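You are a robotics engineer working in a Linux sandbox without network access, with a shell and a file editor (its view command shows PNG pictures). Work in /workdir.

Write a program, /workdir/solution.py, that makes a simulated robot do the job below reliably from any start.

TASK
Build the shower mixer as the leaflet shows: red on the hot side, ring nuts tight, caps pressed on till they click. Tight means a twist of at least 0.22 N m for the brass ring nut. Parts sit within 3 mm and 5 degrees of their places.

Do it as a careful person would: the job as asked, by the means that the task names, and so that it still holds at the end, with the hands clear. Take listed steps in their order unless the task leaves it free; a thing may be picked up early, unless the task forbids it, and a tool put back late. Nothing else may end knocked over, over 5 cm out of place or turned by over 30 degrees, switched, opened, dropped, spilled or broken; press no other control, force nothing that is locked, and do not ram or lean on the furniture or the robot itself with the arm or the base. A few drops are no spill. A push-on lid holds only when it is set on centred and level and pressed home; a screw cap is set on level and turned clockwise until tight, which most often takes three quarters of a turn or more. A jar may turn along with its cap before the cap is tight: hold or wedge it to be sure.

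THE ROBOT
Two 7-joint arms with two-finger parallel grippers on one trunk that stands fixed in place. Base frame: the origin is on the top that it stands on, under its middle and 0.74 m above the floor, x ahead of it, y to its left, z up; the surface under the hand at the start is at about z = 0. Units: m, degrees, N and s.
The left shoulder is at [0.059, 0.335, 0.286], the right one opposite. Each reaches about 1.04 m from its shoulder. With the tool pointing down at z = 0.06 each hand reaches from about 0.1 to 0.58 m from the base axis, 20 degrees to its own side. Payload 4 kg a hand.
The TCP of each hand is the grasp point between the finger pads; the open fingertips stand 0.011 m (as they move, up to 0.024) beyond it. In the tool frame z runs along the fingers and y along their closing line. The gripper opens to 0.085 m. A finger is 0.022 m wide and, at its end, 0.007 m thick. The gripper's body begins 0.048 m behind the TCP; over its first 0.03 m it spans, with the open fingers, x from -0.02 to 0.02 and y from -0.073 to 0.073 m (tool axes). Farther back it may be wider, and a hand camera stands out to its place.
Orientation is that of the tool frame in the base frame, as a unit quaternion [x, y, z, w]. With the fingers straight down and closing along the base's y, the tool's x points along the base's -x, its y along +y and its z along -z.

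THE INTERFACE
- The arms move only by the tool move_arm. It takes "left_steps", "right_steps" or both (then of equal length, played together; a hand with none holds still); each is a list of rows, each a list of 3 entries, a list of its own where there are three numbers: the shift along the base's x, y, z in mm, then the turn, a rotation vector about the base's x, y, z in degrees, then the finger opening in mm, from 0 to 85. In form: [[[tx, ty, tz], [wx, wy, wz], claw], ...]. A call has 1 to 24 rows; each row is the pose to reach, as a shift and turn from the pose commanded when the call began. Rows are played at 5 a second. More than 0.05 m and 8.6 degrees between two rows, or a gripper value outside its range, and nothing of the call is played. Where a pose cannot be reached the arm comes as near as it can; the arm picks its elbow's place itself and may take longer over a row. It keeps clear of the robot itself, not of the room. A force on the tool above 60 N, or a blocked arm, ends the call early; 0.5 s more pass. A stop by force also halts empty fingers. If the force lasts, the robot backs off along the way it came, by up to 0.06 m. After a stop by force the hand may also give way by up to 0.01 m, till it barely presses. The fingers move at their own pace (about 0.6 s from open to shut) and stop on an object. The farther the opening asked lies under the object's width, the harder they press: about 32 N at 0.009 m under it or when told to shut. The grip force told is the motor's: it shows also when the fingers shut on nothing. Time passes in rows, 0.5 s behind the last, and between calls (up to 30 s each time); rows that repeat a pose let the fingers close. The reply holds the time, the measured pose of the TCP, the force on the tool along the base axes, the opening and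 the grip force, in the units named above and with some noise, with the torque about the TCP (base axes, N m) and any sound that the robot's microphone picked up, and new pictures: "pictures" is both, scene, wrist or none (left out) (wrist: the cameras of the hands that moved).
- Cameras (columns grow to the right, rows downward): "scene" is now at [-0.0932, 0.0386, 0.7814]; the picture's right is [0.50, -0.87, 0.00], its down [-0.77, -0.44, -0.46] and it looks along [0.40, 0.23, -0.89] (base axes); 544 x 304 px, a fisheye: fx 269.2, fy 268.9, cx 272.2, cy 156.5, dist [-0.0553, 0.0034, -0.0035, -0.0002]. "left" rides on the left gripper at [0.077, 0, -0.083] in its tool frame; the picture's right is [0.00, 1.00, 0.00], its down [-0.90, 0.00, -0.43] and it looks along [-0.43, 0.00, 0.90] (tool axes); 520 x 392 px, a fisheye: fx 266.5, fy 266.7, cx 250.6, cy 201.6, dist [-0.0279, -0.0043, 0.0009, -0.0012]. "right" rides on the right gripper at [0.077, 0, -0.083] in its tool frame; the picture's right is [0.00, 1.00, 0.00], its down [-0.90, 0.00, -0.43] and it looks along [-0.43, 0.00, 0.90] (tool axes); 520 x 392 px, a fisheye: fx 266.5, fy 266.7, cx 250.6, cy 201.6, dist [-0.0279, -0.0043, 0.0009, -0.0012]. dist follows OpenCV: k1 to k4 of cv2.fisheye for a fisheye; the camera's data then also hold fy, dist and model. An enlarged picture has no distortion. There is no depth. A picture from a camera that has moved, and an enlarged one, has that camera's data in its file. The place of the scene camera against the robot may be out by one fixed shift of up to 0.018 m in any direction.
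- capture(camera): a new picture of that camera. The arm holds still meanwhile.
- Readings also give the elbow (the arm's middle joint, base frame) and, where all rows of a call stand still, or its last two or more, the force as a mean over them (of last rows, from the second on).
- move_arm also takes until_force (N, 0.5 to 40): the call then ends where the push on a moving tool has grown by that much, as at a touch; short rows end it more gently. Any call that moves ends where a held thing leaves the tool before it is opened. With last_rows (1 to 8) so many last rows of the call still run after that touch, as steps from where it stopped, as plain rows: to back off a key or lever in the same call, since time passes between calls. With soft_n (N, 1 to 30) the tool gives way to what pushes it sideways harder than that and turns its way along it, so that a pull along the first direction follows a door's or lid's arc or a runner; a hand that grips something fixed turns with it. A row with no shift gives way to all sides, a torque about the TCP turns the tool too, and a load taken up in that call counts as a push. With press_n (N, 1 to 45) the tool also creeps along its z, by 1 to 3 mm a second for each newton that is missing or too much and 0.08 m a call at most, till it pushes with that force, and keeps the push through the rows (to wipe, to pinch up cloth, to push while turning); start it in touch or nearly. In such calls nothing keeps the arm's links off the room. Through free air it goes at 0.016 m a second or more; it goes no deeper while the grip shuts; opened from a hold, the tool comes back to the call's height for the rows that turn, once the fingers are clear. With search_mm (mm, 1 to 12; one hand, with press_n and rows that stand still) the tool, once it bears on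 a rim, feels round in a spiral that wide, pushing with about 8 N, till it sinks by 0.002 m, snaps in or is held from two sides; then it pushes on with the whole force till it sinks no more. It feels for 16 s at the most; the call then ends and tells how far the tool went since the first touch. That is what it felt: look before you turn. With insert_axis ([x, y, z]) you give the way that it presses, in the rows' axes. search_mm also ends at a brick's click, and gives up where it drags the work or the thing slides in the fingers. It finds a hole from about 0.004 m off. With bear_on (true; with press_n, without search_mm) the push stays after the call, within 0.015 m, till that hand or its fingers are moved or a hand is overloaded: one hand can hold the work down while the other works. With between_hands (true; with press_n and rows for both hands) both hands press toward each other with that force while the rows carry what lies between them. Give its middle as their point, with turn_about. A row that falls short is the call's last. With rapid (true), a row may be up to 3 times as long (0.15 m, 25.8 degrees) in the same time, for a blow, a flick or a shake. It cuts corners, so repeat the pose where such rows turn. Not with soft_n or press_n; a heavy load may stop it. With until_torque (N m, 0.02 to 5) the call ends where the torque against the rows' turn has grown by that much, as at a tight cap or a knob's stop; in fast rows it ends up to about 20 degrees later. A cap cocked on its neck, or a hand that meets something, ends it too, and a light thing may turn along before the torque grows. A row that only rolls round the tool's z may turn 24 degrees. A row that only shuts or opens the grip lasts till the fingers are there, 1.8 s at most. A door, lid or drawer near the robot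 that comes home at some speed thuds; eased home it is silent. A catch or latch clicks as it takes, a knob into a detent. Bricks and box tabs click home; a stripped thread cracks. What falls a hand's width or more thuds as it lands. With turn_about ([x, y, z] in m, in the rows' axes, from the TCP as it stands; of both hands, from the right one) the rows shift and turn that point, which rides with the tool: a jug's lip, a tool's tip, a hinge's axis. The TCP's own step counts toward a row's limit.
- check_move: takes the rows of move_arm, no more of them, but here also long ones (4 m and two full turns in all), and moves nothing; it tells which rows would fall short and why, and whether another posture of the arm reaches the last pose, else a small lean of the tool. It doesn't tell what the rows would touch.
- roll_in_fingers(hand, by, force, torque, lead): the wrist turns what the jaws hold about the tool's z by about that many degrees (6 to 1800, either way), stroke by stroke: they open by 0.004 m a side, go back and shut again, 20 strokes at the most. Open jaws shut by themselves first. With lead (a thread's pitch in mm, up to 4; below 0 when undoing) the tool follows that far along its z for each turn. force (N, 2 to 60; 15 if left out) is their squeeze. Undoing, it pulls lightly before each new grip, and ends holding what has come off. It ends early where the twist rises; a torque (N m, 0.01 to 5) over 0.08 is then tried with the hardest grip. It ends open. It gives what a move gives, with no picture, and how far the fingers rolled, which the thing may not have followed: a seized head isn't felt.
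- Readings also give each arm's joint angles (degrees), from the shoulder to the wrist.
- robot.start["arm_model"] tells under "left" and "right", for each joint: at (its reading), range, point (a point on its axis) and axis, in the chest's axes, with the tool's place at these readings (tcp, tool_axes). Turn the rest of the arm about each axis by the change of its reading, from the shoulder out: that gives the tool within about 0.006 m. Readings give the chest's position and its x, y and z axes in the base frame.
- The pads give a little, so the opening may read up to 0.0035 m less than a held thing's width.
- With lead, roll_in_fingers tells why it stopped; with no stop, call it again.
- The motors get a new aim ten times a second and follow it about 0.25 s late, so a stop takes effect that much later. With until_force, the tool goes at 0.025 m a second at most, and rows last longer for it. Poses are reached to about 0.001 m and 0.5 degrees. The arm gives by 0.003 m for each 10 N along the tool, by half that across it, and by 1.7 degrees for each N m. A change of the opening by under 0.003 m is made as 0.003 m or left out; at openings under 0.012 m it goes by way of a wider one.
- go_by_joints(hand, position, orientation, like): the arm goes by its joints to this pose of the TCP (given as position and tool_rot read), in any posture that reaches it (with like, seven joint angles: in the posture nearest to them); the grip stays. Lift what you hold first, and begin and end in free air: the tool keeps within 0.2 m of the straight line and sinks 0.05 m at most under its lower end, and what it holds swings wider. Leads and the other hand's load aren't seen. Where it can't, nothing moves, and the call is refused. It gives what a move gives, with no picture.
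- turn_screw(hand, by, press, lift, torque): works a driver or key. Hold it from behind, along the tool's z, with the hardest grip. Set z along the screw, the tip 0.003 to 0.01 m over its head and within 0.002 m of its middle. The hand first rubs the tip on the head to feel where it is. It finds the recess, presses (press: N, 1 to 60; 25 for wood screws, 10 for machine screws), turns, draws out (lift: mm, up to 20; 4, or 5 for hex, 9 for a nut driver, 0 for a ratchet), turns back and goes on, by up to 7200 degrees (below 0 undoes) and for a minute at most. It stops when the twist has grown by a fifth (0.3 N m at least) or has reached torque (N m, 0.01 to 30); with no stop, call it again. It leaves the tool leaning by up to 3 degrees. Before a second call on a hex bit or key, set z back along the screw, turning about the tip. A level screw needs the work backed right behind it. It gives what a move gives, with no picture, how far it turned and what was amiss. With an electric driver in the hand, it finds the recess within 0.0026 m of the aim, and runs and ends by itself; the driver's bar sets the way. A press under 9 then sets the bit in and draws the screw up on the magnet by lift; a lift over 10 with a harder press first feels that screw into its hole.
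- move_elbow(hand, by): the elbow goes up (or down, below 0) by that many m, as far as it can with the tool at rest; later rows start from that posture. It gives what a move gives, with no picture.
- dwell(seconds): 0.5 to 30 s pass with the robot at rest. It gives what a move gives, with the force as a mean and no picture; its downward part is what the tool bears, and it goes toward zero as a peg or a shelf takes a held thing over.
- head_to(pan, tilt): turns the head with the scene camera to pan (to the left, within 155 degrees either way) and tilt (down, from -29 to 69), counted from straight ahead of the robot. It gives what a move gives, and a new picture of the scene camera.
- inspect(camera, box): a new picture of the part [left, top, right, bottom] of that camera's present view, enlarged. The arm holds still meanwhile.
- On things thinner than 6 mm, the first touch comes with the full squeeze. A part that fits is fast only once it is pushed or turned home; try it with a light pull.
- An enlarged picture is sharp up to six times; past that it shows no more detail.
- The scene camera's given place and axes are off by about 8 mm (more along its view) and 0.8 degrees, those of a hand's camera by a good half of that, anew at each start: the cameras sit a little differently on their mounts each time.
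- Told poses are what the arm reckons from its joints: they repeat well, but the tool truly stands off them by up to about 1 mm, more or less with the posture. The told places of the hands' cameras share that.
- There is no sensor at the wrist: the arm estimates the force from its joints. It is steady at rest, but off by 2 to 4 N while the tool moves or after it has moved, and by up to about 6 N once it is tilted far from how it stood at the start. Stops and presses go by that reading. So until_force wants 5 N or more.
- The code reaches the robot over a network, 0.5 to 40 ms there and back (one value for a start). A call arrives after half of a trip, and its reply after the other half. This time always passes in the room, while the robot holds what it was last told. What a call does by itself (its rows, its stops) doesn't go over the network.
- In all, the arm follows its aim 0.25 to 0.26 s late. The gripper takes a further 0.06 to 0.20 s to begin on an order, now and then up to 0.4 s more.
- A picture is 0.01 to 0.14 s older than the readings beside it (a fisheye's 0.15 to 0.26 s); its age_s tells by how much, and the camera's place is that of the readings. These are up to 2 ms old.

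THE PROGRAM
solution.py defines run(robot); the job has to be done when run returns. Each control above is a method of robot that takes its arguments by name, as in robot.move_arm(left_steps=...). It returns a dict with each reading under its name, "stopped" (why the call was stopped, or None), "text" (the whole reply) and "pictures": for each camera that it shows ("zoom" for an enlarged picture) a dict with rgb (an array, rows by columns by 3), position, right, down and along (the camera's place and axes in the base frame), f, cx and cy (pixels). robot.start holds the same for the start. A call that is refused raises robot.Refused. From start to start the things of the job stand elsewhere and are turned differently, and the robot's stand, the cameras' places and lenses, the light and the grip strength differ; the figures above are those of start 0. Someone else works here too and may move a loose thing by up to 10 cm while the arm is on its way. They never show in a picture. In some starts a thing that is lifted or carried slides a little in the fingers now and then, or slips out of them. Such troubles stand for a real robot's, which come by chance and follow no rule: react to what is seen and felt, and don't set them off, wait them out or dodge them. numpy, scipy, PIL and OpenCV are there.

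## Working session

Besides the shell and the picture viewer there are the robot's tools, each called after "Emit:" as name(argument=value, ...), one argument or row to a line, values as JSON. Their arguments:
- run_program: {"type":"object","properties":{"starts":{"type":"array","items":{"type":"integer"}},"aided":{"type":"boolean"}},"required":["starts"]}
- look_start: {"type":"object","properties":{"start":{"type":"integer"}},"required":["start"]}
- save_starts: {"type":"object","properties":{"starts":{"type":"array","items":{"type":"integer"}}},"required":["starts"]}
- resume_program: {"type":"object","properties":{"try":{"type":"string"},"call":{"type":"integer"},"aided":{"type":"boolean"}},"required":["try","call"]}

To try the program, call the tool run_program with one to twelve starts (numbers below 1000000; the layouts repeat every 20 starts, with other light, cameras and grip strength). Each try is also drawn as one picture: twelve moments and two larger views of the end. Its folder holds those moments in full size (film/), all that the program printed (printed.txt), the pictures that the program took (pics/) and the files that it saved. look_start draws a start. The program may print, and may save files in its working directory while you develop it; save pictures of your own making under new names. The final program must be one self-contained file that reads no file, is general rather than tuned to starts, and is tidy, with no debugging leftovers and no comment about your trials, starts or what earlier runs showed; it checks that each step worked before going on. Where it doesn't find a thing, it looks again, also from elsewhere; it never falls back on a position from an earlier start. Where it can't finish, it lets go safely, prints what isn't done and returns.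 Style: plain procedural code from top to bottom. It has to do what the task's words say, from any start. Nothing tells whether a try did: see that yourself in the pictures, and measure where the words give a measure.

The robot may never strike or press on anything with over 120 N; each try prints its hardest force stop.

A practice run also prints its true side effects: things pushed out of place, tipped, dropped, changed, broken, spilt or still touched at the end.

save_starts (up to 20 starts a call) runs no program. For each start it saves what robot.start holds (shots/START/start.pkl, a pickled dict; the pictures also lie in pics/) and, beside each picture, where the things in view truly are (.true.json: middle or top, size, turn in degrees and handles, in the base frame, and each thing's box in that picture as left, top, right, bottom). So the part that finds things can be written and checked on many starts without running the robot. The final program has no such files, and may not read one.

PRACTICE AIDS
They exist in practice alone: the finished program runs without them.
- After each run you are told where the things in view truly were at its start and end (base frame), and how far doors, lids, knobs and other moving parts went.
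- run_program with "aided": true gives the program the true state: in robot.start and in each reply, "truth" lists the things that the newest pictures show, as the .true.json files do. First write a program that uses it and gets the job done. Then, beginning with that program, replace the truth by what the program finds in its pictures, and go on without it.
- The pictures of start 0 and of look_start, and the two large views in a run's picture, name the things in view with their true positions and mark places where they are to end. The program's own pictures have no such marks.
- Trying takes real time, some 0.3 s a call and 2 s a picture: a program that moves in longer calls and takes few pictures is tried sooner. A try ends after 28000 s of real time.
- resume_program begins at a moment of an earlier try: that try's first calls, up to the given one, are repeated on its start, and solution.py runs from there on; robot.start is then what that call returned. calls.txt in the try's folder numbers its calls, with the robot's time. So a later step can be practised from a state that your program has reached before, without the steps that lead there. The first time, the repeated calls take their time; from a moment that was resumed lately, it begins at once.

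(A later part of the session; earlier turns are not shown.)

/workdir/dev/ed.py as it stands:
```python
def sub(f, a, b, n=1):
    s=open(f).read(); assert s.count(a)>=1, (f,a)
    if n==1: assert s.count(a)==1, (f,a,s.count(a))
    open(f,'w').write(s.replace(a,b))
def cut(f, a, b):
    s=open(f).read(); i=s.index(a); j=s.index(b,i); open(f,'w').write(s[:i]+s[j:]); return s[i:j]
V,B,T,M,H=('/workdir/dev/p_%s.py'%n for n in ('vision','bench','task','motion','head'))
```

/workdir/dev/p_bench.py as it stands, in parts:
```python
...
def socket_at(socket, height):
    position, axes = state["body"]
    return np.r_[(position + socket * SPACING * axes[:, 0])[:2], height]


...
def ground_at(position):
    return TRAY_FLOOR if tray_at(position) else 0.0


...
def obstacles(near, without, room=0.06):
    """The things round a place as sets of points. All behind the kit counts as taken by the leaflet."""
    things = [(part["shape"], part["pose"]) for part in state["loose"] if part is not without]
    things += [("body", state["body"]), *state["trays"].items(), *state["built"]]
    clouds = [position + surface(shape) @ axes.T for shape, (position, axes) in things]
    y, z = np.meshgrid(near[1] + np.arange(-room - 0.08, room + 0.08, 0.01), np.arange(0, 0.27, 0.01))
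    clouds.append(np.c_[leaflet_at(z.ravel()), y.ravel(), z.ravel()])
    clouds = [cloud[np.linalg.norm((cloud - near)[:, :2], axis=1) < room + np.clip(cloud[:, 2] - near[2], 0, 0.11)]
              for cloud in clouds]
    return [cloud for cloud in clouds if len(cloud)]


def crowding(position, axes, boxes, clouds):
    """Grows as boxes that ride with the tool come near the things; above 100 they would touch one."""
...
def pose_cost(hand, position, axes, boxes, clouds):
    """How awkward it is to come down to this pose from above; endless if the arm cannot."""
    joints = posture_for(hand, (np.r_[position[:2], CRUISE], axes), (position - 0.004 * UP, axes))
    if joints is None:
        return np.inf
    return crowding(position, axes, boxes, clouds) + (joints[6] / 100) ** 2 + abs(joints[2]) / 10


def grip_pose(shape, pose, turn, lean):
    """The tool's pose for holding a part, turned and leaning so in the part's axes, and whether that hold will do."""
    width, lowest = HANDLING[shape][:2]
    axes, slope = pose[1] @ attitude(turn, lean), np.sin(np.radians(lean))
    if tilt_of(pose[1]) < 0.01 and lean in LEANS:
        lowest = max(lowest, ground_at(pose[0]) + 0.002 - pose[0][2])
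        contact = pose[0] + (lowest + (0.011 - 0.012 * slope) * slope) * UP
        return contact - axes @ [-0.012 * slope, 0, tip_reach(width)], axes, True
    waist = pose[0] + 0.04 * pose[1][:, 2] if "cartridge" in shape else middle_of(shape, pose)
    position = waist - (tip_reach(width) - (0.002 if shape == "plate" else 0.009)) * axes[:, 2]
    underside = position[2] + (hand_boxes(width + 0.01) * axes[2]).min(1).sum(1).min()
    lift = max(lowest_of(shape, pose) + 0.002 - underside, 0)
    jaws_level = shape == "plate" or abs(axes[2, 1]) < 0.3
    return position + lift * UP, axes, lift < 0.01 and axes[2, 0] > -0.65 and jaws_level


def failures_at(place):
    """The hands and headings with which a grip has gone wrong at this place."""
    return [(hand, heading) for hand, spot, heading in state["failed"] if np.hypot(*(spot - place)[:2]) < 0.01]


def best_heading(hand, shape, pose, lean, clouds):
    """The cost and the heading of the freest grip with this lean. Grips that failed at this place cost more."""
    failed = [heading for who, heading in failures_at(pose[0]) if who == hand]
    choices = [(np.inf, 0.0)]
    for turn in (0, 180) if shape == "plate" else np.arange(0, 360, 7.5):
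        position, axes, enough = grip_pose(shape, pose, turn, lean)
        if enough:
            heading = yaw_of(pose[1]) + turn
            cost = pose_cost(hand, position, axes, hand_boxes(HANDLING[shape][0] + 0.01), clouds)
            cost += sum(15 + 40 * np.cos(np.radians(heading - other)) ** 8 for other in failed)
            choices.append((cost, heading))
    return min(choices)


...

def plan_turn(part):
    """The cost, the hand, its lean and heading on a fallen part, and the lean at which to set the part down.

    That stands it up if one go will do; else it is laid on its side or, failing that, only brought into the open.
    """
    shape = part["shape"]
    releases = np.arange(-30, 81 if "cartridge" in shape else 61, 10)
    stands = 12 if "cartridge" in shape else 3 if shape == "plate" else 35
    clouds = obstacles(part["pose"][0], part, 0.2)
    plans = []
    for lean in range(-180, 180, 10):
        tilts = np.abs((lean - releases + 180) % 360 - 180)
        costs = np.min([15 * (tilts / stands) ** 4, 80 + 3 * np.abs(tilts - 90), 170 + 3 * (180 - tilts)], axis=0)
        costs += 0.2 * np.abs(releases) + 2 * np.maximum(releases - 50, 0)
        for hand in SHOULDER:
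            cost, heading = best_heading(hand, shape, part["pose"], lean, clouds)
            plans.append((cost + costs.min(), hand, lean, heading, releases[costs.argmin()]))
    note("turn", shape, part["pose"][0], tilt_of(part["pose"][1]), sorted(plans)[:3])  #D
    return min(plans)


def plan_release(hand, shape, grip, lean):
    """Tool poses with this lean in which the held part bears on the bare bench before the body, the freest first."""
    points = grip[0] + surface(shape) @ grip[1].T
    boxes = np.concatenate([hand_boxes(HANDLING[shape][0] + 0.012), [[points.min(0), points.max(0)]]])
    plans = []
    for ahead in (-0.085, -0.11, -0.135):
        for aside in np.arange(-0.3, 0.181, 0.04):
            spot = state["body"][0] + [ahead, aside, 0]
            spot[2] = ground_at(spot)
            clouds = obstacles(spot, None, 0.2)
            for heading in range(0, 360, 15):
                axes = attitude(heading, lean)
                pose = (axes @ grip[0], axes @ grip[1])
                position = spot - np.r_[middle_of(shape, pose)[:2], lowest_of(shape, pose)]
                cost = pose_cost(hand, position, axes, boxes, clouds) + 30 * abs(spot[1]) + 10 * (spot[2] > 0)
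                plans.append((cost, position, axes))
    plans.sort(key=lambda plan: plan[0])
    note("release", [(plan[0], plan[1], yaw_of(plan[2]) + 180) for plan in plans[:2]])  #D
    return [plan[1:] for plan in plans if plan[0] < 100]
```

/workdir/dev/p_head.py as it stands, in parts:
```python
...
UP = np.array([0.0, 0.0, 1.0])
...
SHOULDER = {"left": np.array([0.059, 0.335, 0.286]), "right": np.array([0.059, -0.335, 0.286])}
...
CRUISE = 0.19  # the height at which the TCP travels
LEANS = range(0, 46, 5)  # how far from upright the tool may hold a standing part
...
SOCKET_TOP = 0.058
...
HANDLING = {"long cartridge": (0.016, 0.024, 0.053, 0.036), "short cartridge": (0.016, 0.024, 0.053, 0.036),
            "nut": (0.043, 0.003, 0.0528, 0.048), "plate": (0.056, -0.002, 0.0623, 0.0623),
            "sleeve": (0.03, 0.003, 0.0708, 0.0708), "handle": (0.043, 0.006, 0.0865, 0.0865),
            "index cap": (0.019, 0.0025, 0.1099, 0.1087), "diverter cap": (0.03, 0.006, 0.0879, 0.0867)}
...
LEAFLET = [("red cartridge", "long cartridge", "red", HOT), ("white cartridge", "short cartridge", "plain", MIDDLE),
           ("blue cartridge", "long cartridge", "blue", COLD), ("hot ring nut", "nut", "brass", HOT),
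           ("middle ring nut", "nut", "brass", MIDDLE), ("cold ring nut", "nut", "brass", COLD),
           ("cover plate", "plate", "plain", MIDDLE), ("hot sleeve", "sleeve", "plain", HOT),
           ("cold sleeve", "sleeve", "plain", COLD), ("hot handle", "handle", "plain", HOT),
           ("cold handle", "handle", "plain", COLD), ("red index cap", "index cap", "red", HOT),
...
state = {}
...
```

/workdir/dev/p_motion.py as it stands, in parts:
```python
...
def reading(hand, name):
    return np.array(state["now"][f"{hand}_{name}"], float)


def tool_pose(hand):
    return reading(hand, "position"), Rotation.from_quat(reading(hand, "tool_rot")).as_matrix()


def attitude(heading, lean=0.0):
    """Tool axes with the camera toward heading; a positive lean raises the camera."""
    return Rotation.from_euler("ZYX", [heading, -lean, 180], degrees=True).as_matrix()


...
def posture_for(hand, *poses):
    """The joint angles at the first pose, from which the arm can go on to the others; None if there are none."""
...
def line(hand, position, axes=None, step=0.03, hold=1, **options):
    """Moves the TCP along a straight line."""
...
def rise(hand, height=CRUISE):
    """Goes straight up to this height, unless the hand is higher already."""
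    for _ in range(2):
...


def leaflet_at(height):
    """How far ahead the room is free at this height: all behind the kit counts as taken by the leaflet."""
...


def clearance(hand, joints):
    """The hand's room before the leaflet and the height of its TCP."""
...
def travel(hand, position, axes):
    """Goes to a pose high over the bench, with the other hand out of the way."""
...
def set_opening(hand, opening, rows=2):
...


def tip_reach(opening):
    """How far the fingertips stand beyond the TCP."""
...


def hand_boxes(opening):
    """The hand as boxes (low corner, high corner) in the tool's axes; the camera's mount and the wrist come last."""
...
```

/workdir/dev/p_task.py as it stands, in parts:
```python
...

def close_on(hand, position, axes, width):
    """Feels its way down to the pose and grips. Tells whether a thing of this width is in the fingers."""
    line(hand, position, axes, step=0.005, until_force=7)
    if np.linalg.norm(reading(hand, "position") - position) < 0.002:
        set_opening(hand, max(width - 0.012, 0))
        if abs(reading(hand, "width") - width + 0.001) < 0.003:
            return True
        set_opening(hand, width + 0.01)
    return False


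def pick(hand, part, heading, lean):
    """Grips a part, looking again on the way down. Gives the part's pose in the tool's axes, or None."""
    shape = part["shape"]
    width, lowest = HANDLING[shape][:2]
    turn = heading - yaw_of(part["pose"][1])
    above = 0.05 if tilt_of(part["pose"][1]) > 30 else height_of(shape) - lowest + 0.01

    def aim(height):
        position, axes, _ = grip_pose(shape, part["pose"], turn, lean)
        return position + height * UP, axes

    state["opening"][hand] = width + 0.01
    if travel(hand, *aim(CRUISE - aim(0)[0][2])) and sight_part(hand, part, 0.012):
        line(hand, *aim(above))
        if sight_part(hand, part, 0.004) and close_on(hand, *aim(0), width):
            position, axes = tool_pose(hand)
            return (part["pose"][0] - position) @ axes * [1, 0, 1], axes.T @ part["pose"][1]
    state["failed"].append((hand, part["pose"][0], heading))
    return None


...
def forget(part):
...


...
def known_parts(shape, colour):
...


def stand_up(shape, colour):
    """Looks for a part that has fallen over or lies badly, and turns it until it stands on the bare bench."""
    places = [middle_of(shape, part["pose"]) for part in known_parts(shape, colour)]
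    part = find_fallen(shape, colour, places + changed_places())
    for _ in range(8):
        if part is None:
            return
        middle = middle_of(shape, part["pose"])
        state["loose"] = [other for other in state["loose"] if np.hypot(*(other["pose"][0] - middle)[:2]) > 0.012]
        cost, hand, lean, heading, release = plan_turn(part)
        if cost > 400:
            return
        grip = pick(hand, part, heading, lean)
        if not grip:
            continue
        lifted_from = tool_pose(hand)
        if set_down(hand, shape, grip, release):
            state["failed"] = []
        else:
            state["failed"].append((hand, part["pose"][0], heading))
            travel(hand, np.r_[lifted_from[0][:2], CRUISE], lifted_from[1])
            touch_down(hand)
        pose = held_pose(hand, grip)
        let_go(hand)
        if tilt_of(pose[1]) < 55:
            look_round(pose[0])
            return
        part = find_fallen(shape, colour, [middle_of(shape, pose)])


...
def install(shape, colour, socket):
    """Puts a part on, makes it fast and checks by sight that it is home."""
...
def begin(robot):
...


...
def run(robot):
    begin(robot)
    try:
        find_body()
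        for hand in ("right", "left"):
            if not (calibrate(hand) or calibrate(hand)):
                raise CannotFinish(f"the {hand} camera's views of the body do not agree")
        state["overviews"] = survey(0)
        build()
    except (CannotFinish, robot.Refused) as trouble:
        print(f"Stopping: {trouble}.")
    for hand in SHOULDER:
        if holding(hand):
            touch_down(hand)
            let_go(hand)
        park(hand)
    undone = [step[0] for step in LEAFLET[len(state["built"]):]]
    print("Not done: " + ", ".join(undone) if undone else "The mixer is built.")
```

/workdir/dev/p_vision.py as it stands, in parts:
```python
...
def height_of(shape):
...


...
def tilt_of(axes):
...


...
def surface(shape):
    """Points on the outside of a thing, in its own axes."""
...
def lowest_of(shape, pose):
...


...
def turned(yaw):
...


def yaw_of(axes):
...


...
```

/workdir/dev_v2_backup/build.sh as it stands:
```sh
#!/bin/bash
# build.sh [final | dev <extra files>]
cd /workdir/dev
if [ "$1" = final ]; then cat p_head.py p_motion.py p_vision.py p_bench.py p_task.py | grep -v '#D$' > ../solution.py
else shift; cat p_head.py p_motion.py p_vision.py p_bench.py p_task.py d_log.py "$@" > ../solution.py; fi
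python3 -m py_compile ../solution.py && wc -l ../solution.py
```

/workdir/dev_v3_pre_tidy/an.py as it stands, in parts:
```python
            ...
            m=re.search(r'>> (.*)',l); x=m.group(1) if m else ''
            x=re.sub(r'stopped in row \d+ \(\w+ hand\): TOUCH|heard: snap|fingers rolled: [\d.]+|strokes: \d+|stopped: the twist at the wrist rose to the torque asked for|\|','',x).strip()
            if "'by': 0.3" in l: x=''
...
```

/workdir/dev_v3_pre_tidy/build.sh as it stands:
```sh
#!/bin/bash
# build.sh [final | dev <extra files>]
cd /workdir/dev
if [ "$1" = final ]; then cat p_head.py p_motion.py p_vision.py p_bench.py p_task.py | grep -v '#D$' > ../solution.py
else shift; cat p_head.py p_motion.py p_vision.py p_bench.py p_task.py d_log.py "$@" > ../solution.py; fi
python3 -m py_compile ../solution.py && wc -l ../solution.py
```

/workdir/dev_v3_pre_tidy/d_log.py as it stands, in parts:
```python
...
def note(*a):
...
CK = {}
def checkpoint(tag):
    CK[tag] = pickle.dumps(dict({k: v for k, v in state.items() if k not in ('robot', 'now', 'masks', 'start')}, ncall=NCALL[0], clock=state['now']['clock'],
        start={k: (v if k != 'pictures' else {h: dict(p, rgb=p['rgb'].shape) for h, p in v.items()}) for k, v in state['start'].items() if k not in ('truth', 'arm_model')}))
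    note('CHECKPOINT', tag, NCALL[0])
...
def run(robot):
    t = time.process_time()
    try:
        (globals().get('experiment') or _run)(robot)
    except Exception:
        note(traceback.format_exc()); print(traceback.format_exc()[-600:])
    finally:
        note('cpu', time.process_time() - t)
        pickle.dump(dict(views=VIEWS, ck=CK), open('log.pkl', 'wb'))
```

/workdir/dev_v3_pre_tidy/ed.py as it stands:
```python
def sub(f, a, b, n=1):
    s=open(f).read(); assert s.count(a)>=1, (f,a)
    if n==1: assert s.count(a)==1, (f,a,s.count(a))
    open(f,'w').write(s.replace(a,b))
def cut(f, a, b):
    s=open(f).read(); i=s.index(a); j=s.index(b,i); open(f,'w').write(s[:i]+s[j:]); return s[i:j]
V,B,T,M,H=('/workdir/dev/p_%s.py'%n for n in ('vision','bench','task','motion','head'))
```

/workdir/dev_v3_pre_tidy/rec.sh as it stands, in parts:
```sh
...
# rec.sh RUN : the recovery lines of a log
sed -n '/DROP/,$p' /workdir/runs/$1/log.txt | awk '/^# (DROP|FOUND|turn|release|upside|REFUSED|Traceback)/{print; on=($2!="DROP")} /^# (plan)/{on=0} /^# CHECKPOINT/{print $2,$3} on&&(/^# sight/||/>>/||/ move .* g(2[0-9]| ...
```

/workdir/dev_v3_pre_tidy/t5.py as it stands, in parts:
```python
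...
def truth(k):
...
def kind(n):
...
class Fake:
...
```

```bash
cd /workdir && python3 - <<'E'
exec(open('/workdir/dev/ed.py').read())
sub('/workdir/dev/d_log.py', "if k not in ('robot', 'now', 'masks', 'start')}", "if k not in ('robot', 'now', 'masks', 'start', 'overviews')}")
sub('/workdir/dev/d_log.py', "        note('cpu', time.process_time() - t)\n", "        import resource; note('cpu', time.process_time() - t, 'rss MB', resource.getrusage(resource.RUSAGE_SELF).ru_maxrss // 1000)\n")
sub('/workdir/dev/d_log.py', "dict(views=VIEWS, ck=CK)", "dict(views=VIEWS, ck=CK, overviews=[({k: x for k, x in v.items() if k not in ('edges', 'blurred', 'log')}, m) for v, m in state.get('overviews', [])])")
import pickle,glob
for f in glob.glob('/workdir/runs/03[12]*/log.pkl')+glob.glob('/workdir/runs/02[89]*/log.pkl'):
    d=pickle.load(open(f,'rb'))
    for k in d['ck']:
        s=pickle.loads(d['ck'][k]); o=s.pop('overviews',None); d['ck'][k]=pickle.dumps(s)
        if o: d['overviews']=[({k:x for k,x in v.items() if k not in ('edges','blurred','log')},m) for v,m in o]
    pickle.dump(d,open(f,'wb'))
E
python3 dev/an.py 032_start4[78] 032_start5 032_start91 2>&1 | grep -v "# scan\|# check" | cut -c1-180
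sed -n '/^114 move/,/CHECKPOINT s2/p' runs/032_start46/log.txt | sed -E 's/ T\[[^]]*\]//; s/ j\[[^]]*\] e[0-9.]+//; s/stopped in row//; s/\{.until_force.: 7\}//' | cut -c1-200 | grep -v " view \|go_b\|# scan\|# tray\|# check" | sed -n '6,50p'
```

```text
== 032_start47
s1 v20 # held short cartridge [-0.984 0.6158 2.694] [-0.3121 0.3402 0] 0.7014
s4 v34 # sight nut [278.8 311.6 3.983] [1.443 -1.339 0.0531] 0 0.05504
s6 v53 263 move r t766.5 p[309.7 121.8 82.6] hd88.1 ln-0.3 rl-0.2 w55.9 g42.7 e0.60 {'press_n': 10 'search_mm': 3 'insert_axis': [0 0 -1]}  >> the right tool went since the first t
s11 v73 368 move l t1032.1 p[304.6 191.7 139.9] hd23.1 ln26.2 rl0.6 w18.9 g42.1 e0.70 {'press_n': 10 'search_mm': 3 'insert_axis': [0 0 -1]}  >> the left tool went since the first 
s12 v77 393 move l t1081.8 p[307.6 50.1 139.6] hd-67.7 ln25.6 rl-0.5 w18.4 g42.4 e0.69 {'press_n': 10 'search_mm': 3 'insert_axis': [0 0 -1]}  >> the left tool went since the first
== 032_start48
s1 v18 84 go_b l t184.9 p[363.9 278.6 191.7] hd41.7 ln0.3 rl0.0 w3.6 g0.1 e0.70   >> heard: thud  stopped (left hand): the held thing left the tool
s1 v33 # sight short cartridge [378.1 275.6 13.95] [-0.5418 -0.4805 -0.7474] 90.99 0.5821
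s4 v54 # target [0.4205 2.72 -0.001924] 0.4816
== 032_start53
== 032_start55
== 032_start59
s10 v62 # held handle [0.3129 -0.2712 2.86] [0.01917 0.3082 0] 0.7234
== 032_start91
s0 v15 # held long cartridge [-1.803 -0.5855 0.3026] [0.262 0.4852 0] 0.682
s1 v18 85 move l t177.1 p[301.5 371.0 142.9] hd-82.5 ln5.0 rl-0.0 w3.2 g0.0 e0.70   >> stopped in row 4 (left hand): the held thing left the tool
s6 v57 284 move l t792.4 p[261.0 169.9 83.0] hd-89.5 ln0.4 rl0.2 w56.0 g42.0 e0.68 {'press_n': 10 'search_mm': 3 'insert_axis': [0 0 -1]}  >> the left tool went since the first tou
s11 v77 # REFUSED go_by_joints it found no way there; nothing moved
s13 v91 # held diverter cap [-1.885 0.5714 1.014] [0.222 -0.09217 0] 0.6969
150 move l t305.1 p[301.3 221.2 348.4] hd0.1 ln-8.0 rl0.4 F[-1.0 0.0 0.0] w85.2 g0.0  
154 move l t310.1 p[300.4 -70.0 348.0] hd0.1 ln-7.9 rl-0.2 F[-0.5 -0.3 0.0] w85.2 g0.2  
# changed ([419 324], [424 272], [296 271], [293 305])
# fallen ([423.9 294.5 16.05], 91.5, 0.5395) ([423.9 294.5 15.89], 91.33, 0.529) ([424.1 294.7 16.73], 92.23, 0.5382) ([423.9 294.6 16.07], 91.5, 0.5406)
# fallen ([423.4 293.8 15.12], 90.98, 0.5457) ([423.3 293.8 14.81], 90.82, 0.5477) ([423.3 293.8 14.76], 90.8, 0.5487) ([423.4 293.8 15.17], 91.04, 0.5454)
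# turn short cartridge [0.4183 0.3267 0.01522] 90.8 ((147.9, right, -30, 83.68, -30), (148.7, left, -30, 83.68, -30), (150.2, left, 50, 263.7, 50))
# sight short cartridge [419 326.8 14.11] [0.7338 0.1426 -1.112] 91.48 0.5411
178 move r t379.0 p[426.6 275.2 81.0] hd77.6 ln59.1 rl23.9 F[-3.4 -0.9 4.4] w26.4 g0.0  
# sight short cartridge [419.4 326.7 13.74] [0.3663 -0.1948 -0.373] 92.06 0.5615
181 move r t381.5 p[426.9 274.9 80.4] hd77.3 ln58.8 rl24.3 F[0.0 -0.8 -1.6] w26.4 g0.1  >>  2 (right hand): TOUCH
# turn short cartridge [0.4194 0.3267 0.01374] 92.06 ((149.5, left, -30, 83.12, -30), (155.3, left, -40, 83.12, -30), (157.5, left, 60, 263.1, 50))
182 move r t384.1 p[427.6 274.5 190.6] hd76.9 ln59.1 rl24.8 F[0.3 -0.9 -1.8] w26.4 g0.0  
# sight short cartridge [419.3 326.5 14.52] [-0.02333 -0.1513 0.7825] 92.23 0.5312
188 move l t404.0 p[430.0 274.0 83.8] hd62.7 ln55.0 rl42.4 F[0.3 -0.6 -2.1] w26.4 g0.1  
# sight short cartridge [419.9 325.7 14.7] [0.5327 -0.7803 0.1819] 90.71 0.5669
191 move l t406.5 p[429.8 273.8 82.6] hd62.8 ln54.7 rl42.2 F[-0.5 -1.2 -2.5] w26.4 g0.0  >>  3 (left hand): TOUCH
# turn short cartridge [0.4199 0.3257 0.0147] 90.71 ((184.7, right, -30, 113.8, -30), (185, left, 60, -58.67, 50), (185.7, left, -30, 113.8, -30))
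192 move l t409.2 p[430.1 273.6 189.6] hd62.9 ln54.5 rl42.1 F[-1.5 -1.3 -2.2] w26.4 g0.1  
# sight short cartridge [419.1 326.8 13.74] [-0.7198 1.033 -0.9583] 91.64 0.5503
198 move r t429.7 p[426.6 273.8 75.6] hd105.7 ln61.4 rl-8.3 F[-0.5 -0.8 -1.4] w26.4 g0.0  
# sight short cartridge [419.5 326.7 13.63] [0.3478 -0.06368 -0.1114] 91.89 0.6223
201 move r t434.0 p[426.8 274.3 35.9] hd99.0 ln61.8 rl-0.9 F[-1.4 -1.0 -1.5] w26.4 g0.1  >>  11 (right hand): TOUCH
# turn short cartridge [0.4195 0.3267 0.01363] 91.89 ((181.5, left, -30, 113.9, -30), (182, left, 60, -58.56, 50), (188.8, left, -40, 113.9, -30))
202 move r t437.1 p[427.4 273.7 190.2] hd97.1 ln61.5 rl1.3 F[-0.5 -2.1 -1.5] w26.4 g0.1  
# sight short cartridge [419.1 326.2 14.52] [-0.3671 -0.4449 0.8861] 92.17 0.549
208 move l t458.6 p[428.1 273.9 77.3] hd83.9 ln61.2 rl17.3 F[-0.3 -0.4 -2.2] w26.4 g0.1  
# sight short cartridge [419 326.2 13.79] [-0.1318 -0.04066 -0.7286] 91.7 0.5874
211 move l t462.3 p[427.9 273.4 50.0] hd83.9 ln60.9 rl17.1 F[-0.5 -0.9 -1.9] w26.4 g0.0  >>  8 (left hand): TOUCH
# turn short cartridge [0.419 0.3262 0.01379] 91.7 ((222.7, left, 60, -50.62, 50), (223.9, right, 60, -50.62, 50), (225.8, right, -30, 121.9, -30))
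212 move l t465.1 p[427.7 273.3 190.6] hd83.8 ln60.8 rl17.2 F[-1.0 -1.7 -1.0] w26.4 g0.0  
# sight short cartridge [417.9 326.8 12.99] [-1.052 0.6072 -0.8013] 91.81 0.6447
217 move l t478.5 p[424.1 279.4 79.9] hd-78.5 ln-31.6 rl5.4 F[-0.5 0.1 -0.5] w26.4 g0.0  
# sight short cartridge [417.7 327.2 13.09] [-0.2526 0.3712 0.101] 91.38 0.7092
220 move l t483.1 p[424.1 279.1 30.0] hd-79.2 ln-31.3 rl4.2 F[-0.5 0.1 -0.8] w26.4 g0.1  
221 move l t484.4 p[424.2 279.0 30.1] hd-79.2 ln-31.3 rl4.2 F[-0.7 -0.2 -0.5] w16.1 g42.4  
222 move l t486.4 p[424.4 278.9 190.0] hd-79.1 ln-31.2 rl4.2 F[-1.9 -0.3 -3.3] w16.1 g42.8  
# release ((8.92, [0.1957 0.1058 0.0521], 75), (8.931, [0.1997 0.1053 0.0521], 90))
225 move l t500.7 p[195.3 105.9 82.0] hd75.1 ln49.8 rl-0.2 F[1.0 -1.0 -4.0] w16.1 g42.9  
226 move l t503.2 p[195.6 106.0 52.3] hd75.0 ln49.9 rl-0.3 F[-1.4 -0.3 -1.8] w16.1 g42.8  >>  10 (left hand): TOUCH
227 move l t504.5 p[195.6 106.0 52.3] hd75.0 ln49.9 rl-0.3 F[-1.3 -0.3 -2.2] w28.3 g0.1  
228 move l t506.1 p[195.2 106.3 170.2] hd75.0 ln49.7 rl-0.1 F[0.7 -0.6 -2.5] w28.8 g0.0  
229 move l t506.8 p[195.4 106.0 190.4] hd75.0 ln49.7 rl-0.1 F[0.2 -1.2 -2.5] w28.8 g0.0  
# plan short cartridge [0.1974 0.1159 0] ((21.08, left, 0, 300, 315.4), (22.31, left, 5, 225, 315.4))
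# sight short cartridge [197.4 115.6 0.1766] [0.0509 -0.2512 0.1766] 0 0.7853
236 move l t521.9 p[197.2 115.4 100.9] hd-60.0 ln0.0 rl0.2 F[0.8 1.0 1.3] w25.6 g0.1  
```

```bash
cd /workdir && for d in runs/02[1-6]_* runs/032_*; do [ -f $d/log.txt ] && awk -v d=${d#runs/} '/CHECKPOINT/{s=$3} /left the tool/{match($0,/p\[[^]]*\]/); print d, s, $2, substr($0,RSTART,RLENGTH), ($0~/thud/?"thud":"")}' $d/log.txt; done; sed -n '/^84 go_b/,/CHECKPOINT s2/p' runs/032_start48/log.txt | grep -E "^# (changed|fallen|turn|release|plan)|TOUCH" | cut -c1-150
```

```text
023_start21 s0 move p[410.7 360.1 155.3] 
026_start34 s6 move p[349.4 -172.0 182.9] 
026_start37 s3 move p[276.8 449.5 190.3] 
026_start37 s6 move p[310.4 120.4 144.9] 
026_start45 s12 go_b p[258.3 162.8 211.2] thud
032_start40 s5 move p[278.9 408.7 127.1] 
032_start41 s2 move p[363.6 436.2 162.1] 
032_start43 s0 move p[349.1 379.6 162.3] 
032_start46 s0 move p[349.6 480.2 155.8] 
032_start46 s1 move p[407.3 385.1 174.1] 
032_start48 s1 go_b p[363.9 278.6 191.7] thud
032_start91 s1 move p[301.5 371.0 142.9] 
# changed ([388 280], [434 278], [297 271], [289 317])
# fallen ([411.9 277.4 14.6], 90.5, 0.5767) ([411.9 277.4 14.41], 90.49, 0.5785) ([411.9 277.4 14.53], 90.55, 0.5773)
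# turn short cartridge [0.3787 0.2761 0.0147] 90.49 ((107.4, right, 110, 9.73, 20), (111.8, left, 110, 9.73, 20), (113.1, right, -90, 189.7, 0))
# release ((4.064, [0.1771 0.1216 0.03143], 45), (4.377, [0.2024 0.1213 0.03143], 30))
144 move r t303.9 p[177.6 121.6 31.6] hd44.9 ln20.0 rl0.1 F[-0.4 -1.7 -1.4] T[0.41 -0.13 0.22] w16.1 g36.0 j[93 39 14 120 32 7 -70] e0.61 {'until_forc
# fallen ([176.7 120.9 14.36], 90.49, 0.5405) ([176.6 120.9 14.25], 90.38, 0.5396) ([176.6 120.9 14.3], 90.54, 0.5398) ([176.6 120.9 14.29], 90.56, 0.
# turn short cartridge [0.1532 0.09726 0.01465] 90.49 ((26.41, right, 60, 397.7, 50), (39.51, right, 70, 45.24, 60), (39.98, left, 70, 52.74, 60))
# release ((6.072, [0.1891 0.1127 0.0515], 150), (7.047, [0.1866 0.1496 0.0515], 135))
165 move r t351.3 p[189.4 112.7 53.0] hd150.4 ln50.0 rl-0.4 F[0.5 -4.0 0.9] T[0.22 0.08 -0.19] w15.6 g36.2 j[40 53 -5 102 -55 57 151] e0.54 {'until_fo
# plan short cartridge [0.1808 0.1176 0] ((21.04, right, 0, 75, 427.7), (21.45, right, 5, 75, 427.7))
186 move r t390.0 p[310.3 221.4 102.8] hd67.8 ln-0.6 rl-0.3 F[-0.3 -1.0 1.6] T[0.21 -0.07 0.15] w16.1 g35.1 j[66 51 0 65 0 64 2] e0.55 {'until_force':
```

```bash
cd /workdir && cat dev/t14.py; cat dev/load.py | head -30; python3 - <<'E'
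import json,glob
for k in (0,2,4,6,11,13):
    for f in glob.glob(f'/workdir/shots/{k}/**/*scene*.true.json',recursive=True):
        for t in json.load(open(f))['things']:
            if 'leaflet' in t['name']: print(k,{a:b for a,b in t.items() if a not in('box','name')})
E
```

```text
# offline: turning plans for fallen parts at random places
import sys; sys.path.insert(0,'dev')
from t5 import *
import t5
rng=np.random.default_rng(int(sys.argv[1]))
for k in map(int,sys.argv[1:]):
    T=truth(k); R=t5.R=Fake(); begin(R)
    B=(0.26,0.17) if k==11 else (0.31,0.22) if k in (0,6,8,15,19) else (0.31,0.12)
    state['body']=(np.r_[B,SOCKET_TOP],turned(90))
    state['trays']={'small tray':(np.r_[B[0]-0.03,B[1]+0.26,0.011],turned(90)),'large tray':(np.r_[B[0]-0.03,B[1]-0.295,0.011],turned(90))}
    ALL=[dict(shape=kind(t['name'])[0],colour=kind(t['name'])[1],pose=(np.r_[t['centre'][:2],t['foot_top_z'][0]],turned(t['yaw']))) for t in T if kind(t['name'])]
    for step,tilt in ((0,97),(1,97),(2,97),(3,180),(4,90),(5,180),(6,10),(7,90),(9,90),(11,180),(12,90),(13,180)):
        name,sh,col,sock=LEAFLET[step]; state['loose']=list(ALL); state['built']=[]
        for i,(n,s,c,so) in enumerate(LEAFLET[:step+1]):
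            if known_parts(s,c): forget(known_parts(s,c)[0])
            if i<step: state['built'].append((s,seat_of(s,so)))
        while True:
            a=Rotation.from_euler('ZY',[rng.uniform(0,360) if sh!='plate' else 80,tilt],degrees=True).as_matrix()
            p=np.r_[B[0]+rng.uniform(-0.13,0.08),B[1]+(rng.uniform(0.0,0.3) if step<6 or step in(11,12) else rng.uniform(-0.3,0)),0]
            p[2]=ground_at(p)-lowest_of(sh,(p*[1,1,0],a))+(0.03 if sh=='plate' else 0)
            cl=obstacles(p,None,0.1)
            if sh=='plate' or not cl or np.linalg.norm(np.concatenate(cl)[:,:2]-middle_of(sh,(p,a))[:2],axis=1).min()>radius_of(sh)*0.8+0.003: break
        part=dict(shape=sh,colour=col,pose=(p,a)); out=[]; t0=time.time()
        for go in range(4):
            c,h,ln,hd,rel=plan_turn(part)
            if not np.isfinite(c): out.append('NO GRIP'); break
            q,ax,_=grip_pose(sh,part['pose'],hd-yaw_of(part['pose'][1]),ln); assert travel(h,np.r_[q[:2],CRUISE],ax)
            grip=((part['pose'][0]-q)@ax,ax.T@part['pose'][1])
            P=plan_release(h,sh,grip,rel)
            if not P: out.append(f'{h[0]} c{c:.0f} L{ln} R{rel} NO RELEASE'); break
            q2,a2=P[0]; assert travel(h,np.r_[q2[:2],CRUISE],a2)
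            pose=(q2+a2@grip[0],a2@grip[1]); tl=tilt_of(pose[1]); under=q2[2]+(hand_boxes(HANDLING[sh][0])*a2[2]).min(1).sum(1).min()
            out.append(f"{h[0]} c{c:.0f} P{np.degrees(np.arcsin(ax[2,0])):.0f} R{rel} n{len(P)} res{tl:.0f} u{under*1000:.0f}")
            if tl<45:
                cost=plan_grip(dict(shape=sh,pose=(np.r_[middle_of(sh,pose)[:2],0],turned(yaw_of(pose[1])))),seat_of(sh,sock)); out.append(f'then {cost[1][0]}{cost[2]}/{cost[0]:.0f}'); break
            az=np.degrees(np.arctan2(pose[1][1,2],pose[1][0,2])); a=Rotation.from_euler('ZY',[az,97 if 'cart' in sh else 90],degrees=True).as_matrix()
            m=middle_of(sh,pose); f=m-height_of(sh)/2*a[:,2]; f[2]-=lowest_of(sh,(f,a)); part=dict(part,pose=(f,a))
        print(k,sh[:9],tilt,(p[:2]*1000-np.multiply(B,1000)).round(),' | '.join(out),f'{time.time()-t0:.0f}s',flush=True)
import pickle,sys,time,glob,json
import numpy as np, cv2
from PIL import Image, ImageDraw
np.set_printoptions(precision=2,suppress=True,linewidth=170)
def src(*names): return ''.join(open(f'/workdir/dev/p_{n}.py').read() for n in names)
def montage(ims,cols,size,out='/workdir/v/a.png',tags=None):
    rows=(len(ims)+cols-1)//cols; H=max(int(a.shape[0]*size/max(a.shape[:2])) for a in ims); m=Image.new('RGB',(cols*size,rows*H))
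    for k,a in enumerate(ims):
        im=Image.fromarray(a); s=size/max(im.size); im=im.resize((int(im.width*s),int(im.height*s)),Image.LANCZOS)
        if tags: ImageDraw.Draw(im).text((3,3),str(tags[k]),fill=(255,0,255))
        m.paste(im,((k%cols)*size,(k//cols)*H))
    m.save(out)
def dots(img,px,col=(0,255,0)):
    for u in px: cv2.circle(img,(int(round(u[0]*16)),int(round(u[1]*16))),12,col,-1,cv2.LINE_AA,4)
    return img
2 {'centre': [0.553, 0.14, 0.133], 'size': [0.42, 0.193, 0.265], 'yaw': -89.0, 'tilt': 0, 'foot_top_z': [0.0, 0.265]}
4 {'centre': [0.54, 0.099, 0.133], 'size': [0.42, 0.193, 0.265], 'yaw': -90.0, 'tilt': 0, 'foot_top_z': [0.0, 0.265]}
6 {'centre': [0.547, 0.232, 0.133], 'size': [0.42, 0.193, 0.265], 'yaw': -88.0, 'tilt': 0, 'foot_top_z': [0.0, 0.265]}
11 {'centre': [0.49, 0.188, 0.133], 'size': [0.42, 0.193, 0.265], 'yaw': -88.0, 'tilt': 0, 'foot_top_z': [0.0, 0.265]}
13 {'centre': [0.552, 0.138, 0.133], 'size': [0.42, 0.193, 0.265], 'yaw': -91.0, 'tilt': 0, 'foot_top_z': [0.0, 0.265]}
```

```bash
cd /workdir && cat > dev/t20.py <<'E'
# offline: share of lying cartridges for which the first plan is truly free
import sys; sys.path.insert(0,'dev')
from t5 import *
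import t5
rng=np.random.default_rng(1); N=int(sys.argv[1]); res=[]
for i in range(N):
    k=[2,6,13,4,0,1,7][i%7]; T=truth(k); R=t5.R=Fake(); begin(R)
    B=(0.31,0.22) if k in (0,6,8,15,19) else (0.31,0.12)
    state['body']=(np.r_[B,SOCKET_TOP],turned(90))
    state['trays']={'small tray':(np.r_[B[0]-0.03,B[1]+0.26,0.011],turned(90))}
    for t in T:
        if t['name']=='cartridge tray': state['trays']['small tray']=(np.r_[t['centre'][:2],0.011],turned(t['yaw']+180))
    L=[t for t in T if 'leaflet' in t['name']][0]
    state['loose']=[dict(shape=kind(t['name'])[0],colour=kind(t['name'])[1],pose=(np.r_[t['centre'][:2],t['foot_top_z'][0]],turned(t['yaw']))) for t in T if kind(t['name'])]
    sh,col=[('long cartridge','red'),('short cartridge','plain')][i%2]; forget(known_parts(sh,col)[0])
    while True:
        m=np.r_[B[0]+rng.uniform(-0.03,0.13),B[1]+rng.uniform(0.04,0.3),0]; az=rng.uniform(0,360); best=None
        cl=np.concatenate(obstacles(m,None,0.1)[:-1]+[np.zeros((1,3))]); cl=cl[cl[:,0]<B[0]+0.117]
        for tilt in range(76,104):
            a=Rotation.from_euler('ZY',[az,tilt],degrees=True).as_matrix(); p=m-height_of(sh)/2*a[:,2]; p[2]+=ground_at(m)-lowest_of(sh,(p,a))
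            for up in range(0,12):
                q=(cl-p-[0,0,up/1000])@a; r=np.interp(q[:,2],[-0.0011,-0.001,0.0226,0.023,0.05,0.051,height_of(sh),height_of(sh)+0.001],[0,0.012,0.012,0.008,0.008,0.004,0.004,0])
                if not ((np.hypot(q[:,0],q[:,1])<r)|((np.abs(q@a[:2].T[:,:2]).max(1)<9)&False)).any() and not ((r>0)&(np.abs(q[:,1])<r)&(q[:,0]<0)).any():
                    pose=(p+[0,0,up/1000],a); h=pose[0][2]+0.022*a[2,2]
                    if best is None or h<best[0]: best=(h,pose)
                    break
        if best and (best[1][0]+surface(sh)@best[1][1].T)[:,0].max()<L['centre'][0]-0.097: break
    part=dict(shape=sh,colour=col,pose=best[1]); out=plan_turn(part); c,h,ln,hd,rel=out[:5]
    tag='NOGRIP'
    if c<400:
        q,ax,_=grip_pose(sh,part['pose'],hd-yaw_of(part['pose'][1]),ln,*out[5:]); w=out[5][0] if out[5:] else 0.016
        y,z=np.meshgrid(np.arange(-0.21,0.21,0.005),np.arange(0,0.27,0.005)); leaf=np.c_[-0.0965+0.5*z.ravel(),y.ravel(),z.ravel()]@turned(L['yaw']+90).T+np.r_[L['centre'][:2],0]
        own=[x for x in obstacles(m,None,0.2) if np.ptp(x[:,2])<0.2]
        tag=('leaf' if crowding(q,ax,hand_boxes(w+0.01),[leaf])>100 else '')+('kit' if max(crowding(q,ax,hand_boxes(w+0.01),[x]) for x in own)>100 else '') or 'free'
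    res.append(tag)
    if tag!='free': print(i,k,sh[:5],((m[:2]-B)*1000).round(),round(az),round(tilt_of(best[1][1])),f'c{c:.0f}',ln,rel,tag,flush=True)
import collections; print(collections.Counter(res))
E
time python3 dev/t20.py 70 2>&1 | tail -40
```

```text
2 13 long  [-26. 236.] 194 77 c203 70 60 kit
Traceback (most recent call last):
  File "/workdir/dev/t20.py", line 13, in <module>
    L=[t for t in T if 'leaflet' in t['name']][0]
      ~~~~~~~~~~~~~~~~~~~~~~~~~~~~~~~~~~~~~~~~^^^
IndexError: list index out of range
real	0m4.354s
user	0m4.351s
sys	0m0.076s
```

```bash
cd /workdir && sed -i "s|L=\[t for t in T if 'leaflet' in t\['name'\]\]\[0\]|L=([t for t in T if 'leaflet' in t['name']]+[dict(centre=[B[0]+0.236,B[1]],yaw=-90)])[0]|" dev/t20.py && time python3 dev/t20.py 140 2>&1 | tail -70 | awk '{printf "%s; ", $0} END{print ""}'
```

```text
2 13 long  [-26. 236.] 194 77 c203 70 60 kit; 13 7 short [  4. 206.] 290 98 c223 80 70 kit; 19 1 short [ 86. 210.] 155 79 c298 60 50 kit; 21 2 short [129. 103.] 92 98 c158 60 50 leaf; 24 4 long  [ 64. 258.] 262 94 c168 60 50 kit; 26 1 long  [125. 241.] 285 98 c154 -40 -30 leaf; 36 6 long  [ 19. 143.] 339 103 c224 80 70 kit; 38 4 long  [ 28. 207.] 137 85 c171 60 50 kit; 39 0 short [ 31. 171.] 6 98 c360 90 0 kit; 40 1 long  [ 90. 155.] 75 98 c227 110 20 kit; 41 7 short [115.  44.] 109 98 c159 60 50 leaf; 42 2 long  [ 67. 250.] 227 103 c322 70 60 kit; 43 6 short [ 28. 238.] 10 86 c337 80 70 kit; 46 0 long  [ 16. 244.] 90 86 c159 50 50 kit; 47 1 short [-18. 290.] 194 76 c194 70 60 kit; 48 7 long  [ 94. 178.] 220 87 c186 60 50 kit; 50 6 long  [ -5. 173.] 52 103 c222 80 70 kit; 54 1 long  [-11. 134.] 34 102 c203 70 60 kit; 58 13 long  [  5. 148.] 167 89 c225 -90 0 kit; 60 0 long  [-12. 161.] 33 85 c167 60 50 kit; 62 7 long  [ 99.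 245.] 330 103 c249 -110 -20 kit; 68 1 long  [-21. 140.] 202 103 c201 70 60 kit; 70 2 long  [ -8. 296.] 1 103 c241 90 0 kit; 75 1 short [116. 174.] 109 98 c206 80 70 leaf; 80 4 long  [ 71. 139.] 243 76 c152 50 50 kit; 93 13 short [ 12. 142.] 192 98 c229 -110 -20 kit; 98 2 long  [ 85. 185.] 152 80 c169 60 50 kit; 108 4 long  [-14. 138.] 164 98 c232 -100 -10 kit; 109 0 short [113. 149.] 95 98 c207 80 70 leaf; 110 1 long  [-27. 115.] 281 90 c148 -30 -30 kit; 112 2 long  [  3. 186.] 280 90 c189 60 50 kit; 114 13 long  [-26.  84.] 270 100 c155 -40 -30 kit; 120 6 long  [ 40. 195.] 180 99 c220 -90 0 kit; 123 0 short [ 22. 286.] 348 90 c277 110 20 kit; 124 1 long  [120. 275.] 257 98 c160 60 50 leaf; 125 7 short [ 78. 227.] 207 84 c169 50 50 kit; 126 2 long  [ 96. 171.] 81 98 c214 80 70 kit; 128 13 long  [ -2. 254.] 108 83 c193 50 50 kit; 137 0 short [ 29. 186.] 326 77 c162 60 50 kit; 138 1 long  [ 64. 171.] 14 101 c248 100 10 kit; 139 7 short [39. 41.] 76 98 c158 60 50 kit; Counter({'free': 99, 'kit': 35, 'leaf': 6}); 
real	2m16.308s
user	2m16.398s
sys	0m0.052s
```

```bash
cd /workdir && cp -r dev dev_v4 && python3 - <<'E'
exec(open('/workdir/dev/ed.py').read())
sub(B, '''    clouds.append(np.c_[leaflet_at(z.ravel()), y.ravel(), z.ravel()])
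''', '''    clouds += [np.c_[leaflet_at(z.ravel()) + deeper, y.ravel(), z.ravel()] for deeper in (0, 0.014, 0.028)]
''')
old=cut(B, 'def grip_pose(', 'def failures_at(')
sub(B, 'def failures_at(', '''def holds_of(shape):
    """Where the jaws can take a fallen part, as (width, height over its foot). Only the first can stand it up."""
    if "cartridge" in shape:
        return [(0.016, 0.04), (0.016, 0.033), (0.024, 0.01), (0.008, 0.062)]
    return [(HANDLING[shape][0], height_of(shape) / 2)]


def grip_pose(shape, pose, turn, lean, hold=0):
    """The tool's pose for holding a part, turned and leaning so in the part's axes, and how poor a hold that is."""
    width, waist = holds_of(shape)[hold]
    axes, slope = pose[1] @ attitude(turn, lean), np.sin(np.radians(lean))
    if tilt_of(pose[1]) < 0.01 and lean in LEANS:
        lowest = max(HANDLING[shape][1], ground_at(pose[0]) + 0.002 - pose[0][2])
        contact = pose[0] + (lowest + (0.011 - 0.012 * slope) * slope) * UP
        return contact - axes @ [-0.012 * slope, 0, tip_reach(width)], axes, 0.0
    overlap = 0.002 if shape == "plate" else 0.009
    position = pose[0] + waist * pose[1][:, 2] - (tip_reach(width) - overlap) * axes[:, 2]
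    underside = position[2] + (hand_boxes(width + 0.01) * axes[2]).min(1).sum(1).min()
    lift = max(lowest_of(shape, pose) + 0.002 - underside, 0)
    roll = 0 if shape == "plate" else abs(axes[2, 1])
    possible = lift < 0.01 and roll < 0.45 and axes[2, 0] > -0.65
    return position + lift * UP, axes, 1000 * lift + 100 * roll ** 2 if possible else np.inf


def failures_at(''')
sub(B, '''    overlap = 0.002 if shape == "plate" else 0.009
    position = pose[0] + waist * pose[1][:, 2] - (tip_reach(width) - overlap) * axes[:, 2]
''', '''    beyond = 0.002 if shape == "plate" else 0.009
    position = pose[0] + waist * pose[1][:, 2] - (tip_reach(width) - beyond) * axes[:, 2]
''')
sub(B, 'def best_heading(hand, shape, pose, lean, clouds):', 'def best_heading(hand, shape, pose, lean, clouds, hold=0):')
sub(B, '''        position, axes, enough = grip_pose(shape, pose, turn, lean)
        if enough:
            heading = yaw_of(pose[1]) + turn
            cost = pose_cost(hand, position, axes, hand_boxes(HANDLING[shape][0] + 0.01), clouds)
''', '''        position, axes, cost = grip_pose(shape, pose, turn, lean, hold)
        if np.isfinite(cost):
            heading = yaw_of(pose[1]) + turn
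            cost += pose_cost(hand, position, axes, hand_boxes(holds_of(shape)[hold][0] + 0.01), clouds)
''')
old=cut(B, 'def plan_turn(', '    note("turn"')
sub(B, '    note("turn"', '''def plan_turn(part):
    """The cost, the hand, its lean and heading on a fallen part, the lean at which to set it down, and the hold.

    That stands it up if one go will do; else it is laid on its side or, failing that, only brought into the open.
    """
    shape = part["shape"]
    releases = np.arange(-30, 81 if "cartridge" in shape else 61, 10)
    stands = 12 if "cartridge" in shape else 3 if shape == "plate" else 35
    clouds = obstacles(part["pose"][0], part, 0.2)
    plans = []
    for hold in range(len(holds_of(shape))):
        for lean in range(-180, 180, 10):
            tilts = np.abs((lean - releases + 180) % 360 - 180)
            standing = 15 * (tilts / stands) ** 4 + 1000 * hold
            costs = np.min([standing, 80 + 5 * hold + 3 * np.abs(tilts - 90), 170 + 3 * (180 - tilts)], axis=0)
            costs += 0.2 * np.abs(releases) + 2 * np.maximum(releases - 50, 0)
            for hand in SHOULDER:
                if not plans or costs.min() < min(plans)[0]:
                    cost, heading = best_heading(hand, shape, part["pose"], lean, clouds, hold)
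                    plans.append((cost + costs.min(), hand, lean, heading, releases[costs.argmin()], hold))
    note("turn"''')
sub('/workdir/dev/t20.py', "w=out[5][0] if out[5:] else 0.016", "w=holds_of(sh)[out[5]][0]")
sub('/workdir/dev/t20.py', "ln,rel,tag,flush", "ln,rel,out[5],tag,flush")
sub('/workdir/dev/t20.py', "res.append(tag)", "res.append(tag+str(out[5]))")
sub('/workdir/dev/t20.py', "obstacles(m,None,0.1)[:-1]+", "obstacles(m,None,0.1)+")
E
time python3 dev/t20.py 140 2>&1 | tail -70 | awk '{printf "%s; ", $0} END{print ""}'
```

```text
58 13 long  [  5. 148.] 167 89 c217 70 60 0 kit; 108 4 long  [-14. 138.] 164 98 c245 -90 0 0 kit; 138 1 long  [ 64. 171.] 14 101 c244 100 10 2 kit; Counter({'free0': 74, 'free2': 45, 'free3': 9, 'free1': 9, 'kit0': 2, 'kit2': 1}); 
real	6m1.802s
user	6m1.317s
sys	0m0.088s
```

```bash
cd /workdir && python3 - <<'E'
exec(open('/workdir/dev/ed.py').read())
sub(B, '''    """Where the jaws can take a fallen part, as (width, height over its foot). Only the first can stand it up."""
    if "cartridge" in shape:
        return [(0.016, 0.04), (0.016, 0.033), (0.024, 0.01), (0.008, 0.062)]''', '''    """Where the jaws can take a fallen part, as (width, height over its foot), the best first."""
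    if "cartridge" in shape:
        return [(0.016, 0.04), (0.016, 0.034), (0.024, 0.014), (0.008, 0.063)]''')
sub(B, '''    for hold in range(len(holds_of(shape))):
        for lean in range(-180, 180, 10):
            tilts = np.abs((lean - releases + 180) % 360 - 180)
            standing = 15 * (tilts / stands) ** 4 + 1000 * hold
            costs = np.min([standing, 80 + 5 * hold + 3 * np.abs(tilts - 90), 170 + 3 * (180 - tilts)], axis=0)
            costs += 0.2 * np.abs(releases) + 2 * np.maximum(releases - 50, 0)
''', '''    for hold in range(len(holds_of(shape))):
        for lean in range(-180, 180, 10):
            tilts = np.abs((lean - releases + 180) % 360 - 180)
            costs = np.min([15 * (tilts / stands) ** 4, 60 + 3 * np.abs(tilts - 90), 170 + 3 * (180 - tilts)], axis=0)
            costs += 0.2 * np.abs(releases) + 2 * np.maximum(releases - 50, 0) + 4 * hold ** 2
''')
sub(B, '''np.concatenate([hand_boxes(HANDLING[shape][0] + 0.012), [[points''', '''np.concatenate([hand_boxes(reading(hand, "width") + 0.012), [[points''')
sub(T, '''def close_on(hand, position, axes, width):
    """Feels its way down to the pose and grips. Tells whether a thing of this width is in the fingers."""
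    line(hand, position, axes, step=0.005, until_force=7)
    if np.linalg.norm(reading(hand, "position") - position) < 0.002:
''', '''def close_on(hand, position, axes, width, leeway):
    """Feels its way down and, if it comes within leeway of the pose, grips. Tells whether it holds this width."""
    line(hand, position, axes, step=0.005, until_force=7)
    if np.linalg.norm(reading(hand, "position") - position) < leeway:
''')
sub(T, '''def pick(hand, part, heading, lean):''', '''def pick(hand, part, heading, lean, hold=0):''')
sub(T, '''    width, lowest = HANDLING[shape][:2]
    turn = heading - yaw_of(part["pose"][1])
    above = 0.05 if tilt_of(part["pose"][1]) > 30 else height_of(shape) - lowest + 0.01
''', '''    width = holds_of(shape)[hold][0]
    turn = heading - yaw_of(part["pose"][1])
    fallen = tilt_of(part["pose"][1]) > 30
    above, leeway = (0.05, 0.005) if fallen else (height_of(shape) - HANDLING[shape][1] + 0.01, 0.002)
''')
sub(T, 'grip_pose(shape, part["pose"], turn, lean)', 'grip_pose(shape, part["pose"], turn, lean, hold)')
sub(T, 'close_on(hand, *aim(0), width)', 'close_on(hand, *aim(0), width, leeway)')
sub(T, '''        cost, hand, lean, heading, release = plan_turn(part)''', '''        cost, hand, lean, heading, release, hold = plan_turn(part)''')
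sub(T, '''        grip = pick(hand, part, heading, lean)
        if not grip:''', '''        grip = pick(hand, part, heading, lean, hold)
        if not grip:''')
E
cat > dev/e18.py <<'E'

# deliberate drops of chosen steps on the way to the mixer (test harness)
STEPS = (0, 1, 2); LAST = 3
_offer = offer; DROPPED = set(); RNG = []
def offer(hand, shape, socket, grip, heading, lean):
    step = len(state['built'])
    if not RNG: RNG.append(np.random.default_rng(int(abs(state['start']['pictures']['left']['f']) * 1e4)))
    if step in STEPS and step not in DROPPED:
        DROPPED.add(step); rng = RNG[0]; rise(hand)
        p, a = tool_pose(hand)
        for _ in range(100):
            q = p + rng.uniform(0.1, 0.75) * (socket_at(socket, CRUISE) - p) + [rng.uniform(-0.02, 0.015), 0, 0]
            b = a if shape == 'plate' else attitude(rng.uniform(-180, 180), rng.uniform(6, 20))
            j = posture_for(hand, (q, b))
            if j is not None and clearance(hand, j)[0] > 0: break
        travel(hand, q, b); w = state['opening'][hand]
        set_opening(hand, 0.075); set_opening(hand, w); note('DROP', shape, q)
    return _offer(hand, shape, socket, grip, heading, lean)
def build():
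    for _, shape, colour, socket in LEAFLET[len(state["built"]):LAST]:
        checkpoint(f"s{len(state['built'])}")
        install(shape, colour, socket)
E
sed -n '/^_find_fallen/,$p' dev/e16.py >> dev/e18.py; dev/build.sh dev e18.py
```

```text
1580 ../solution.py
```

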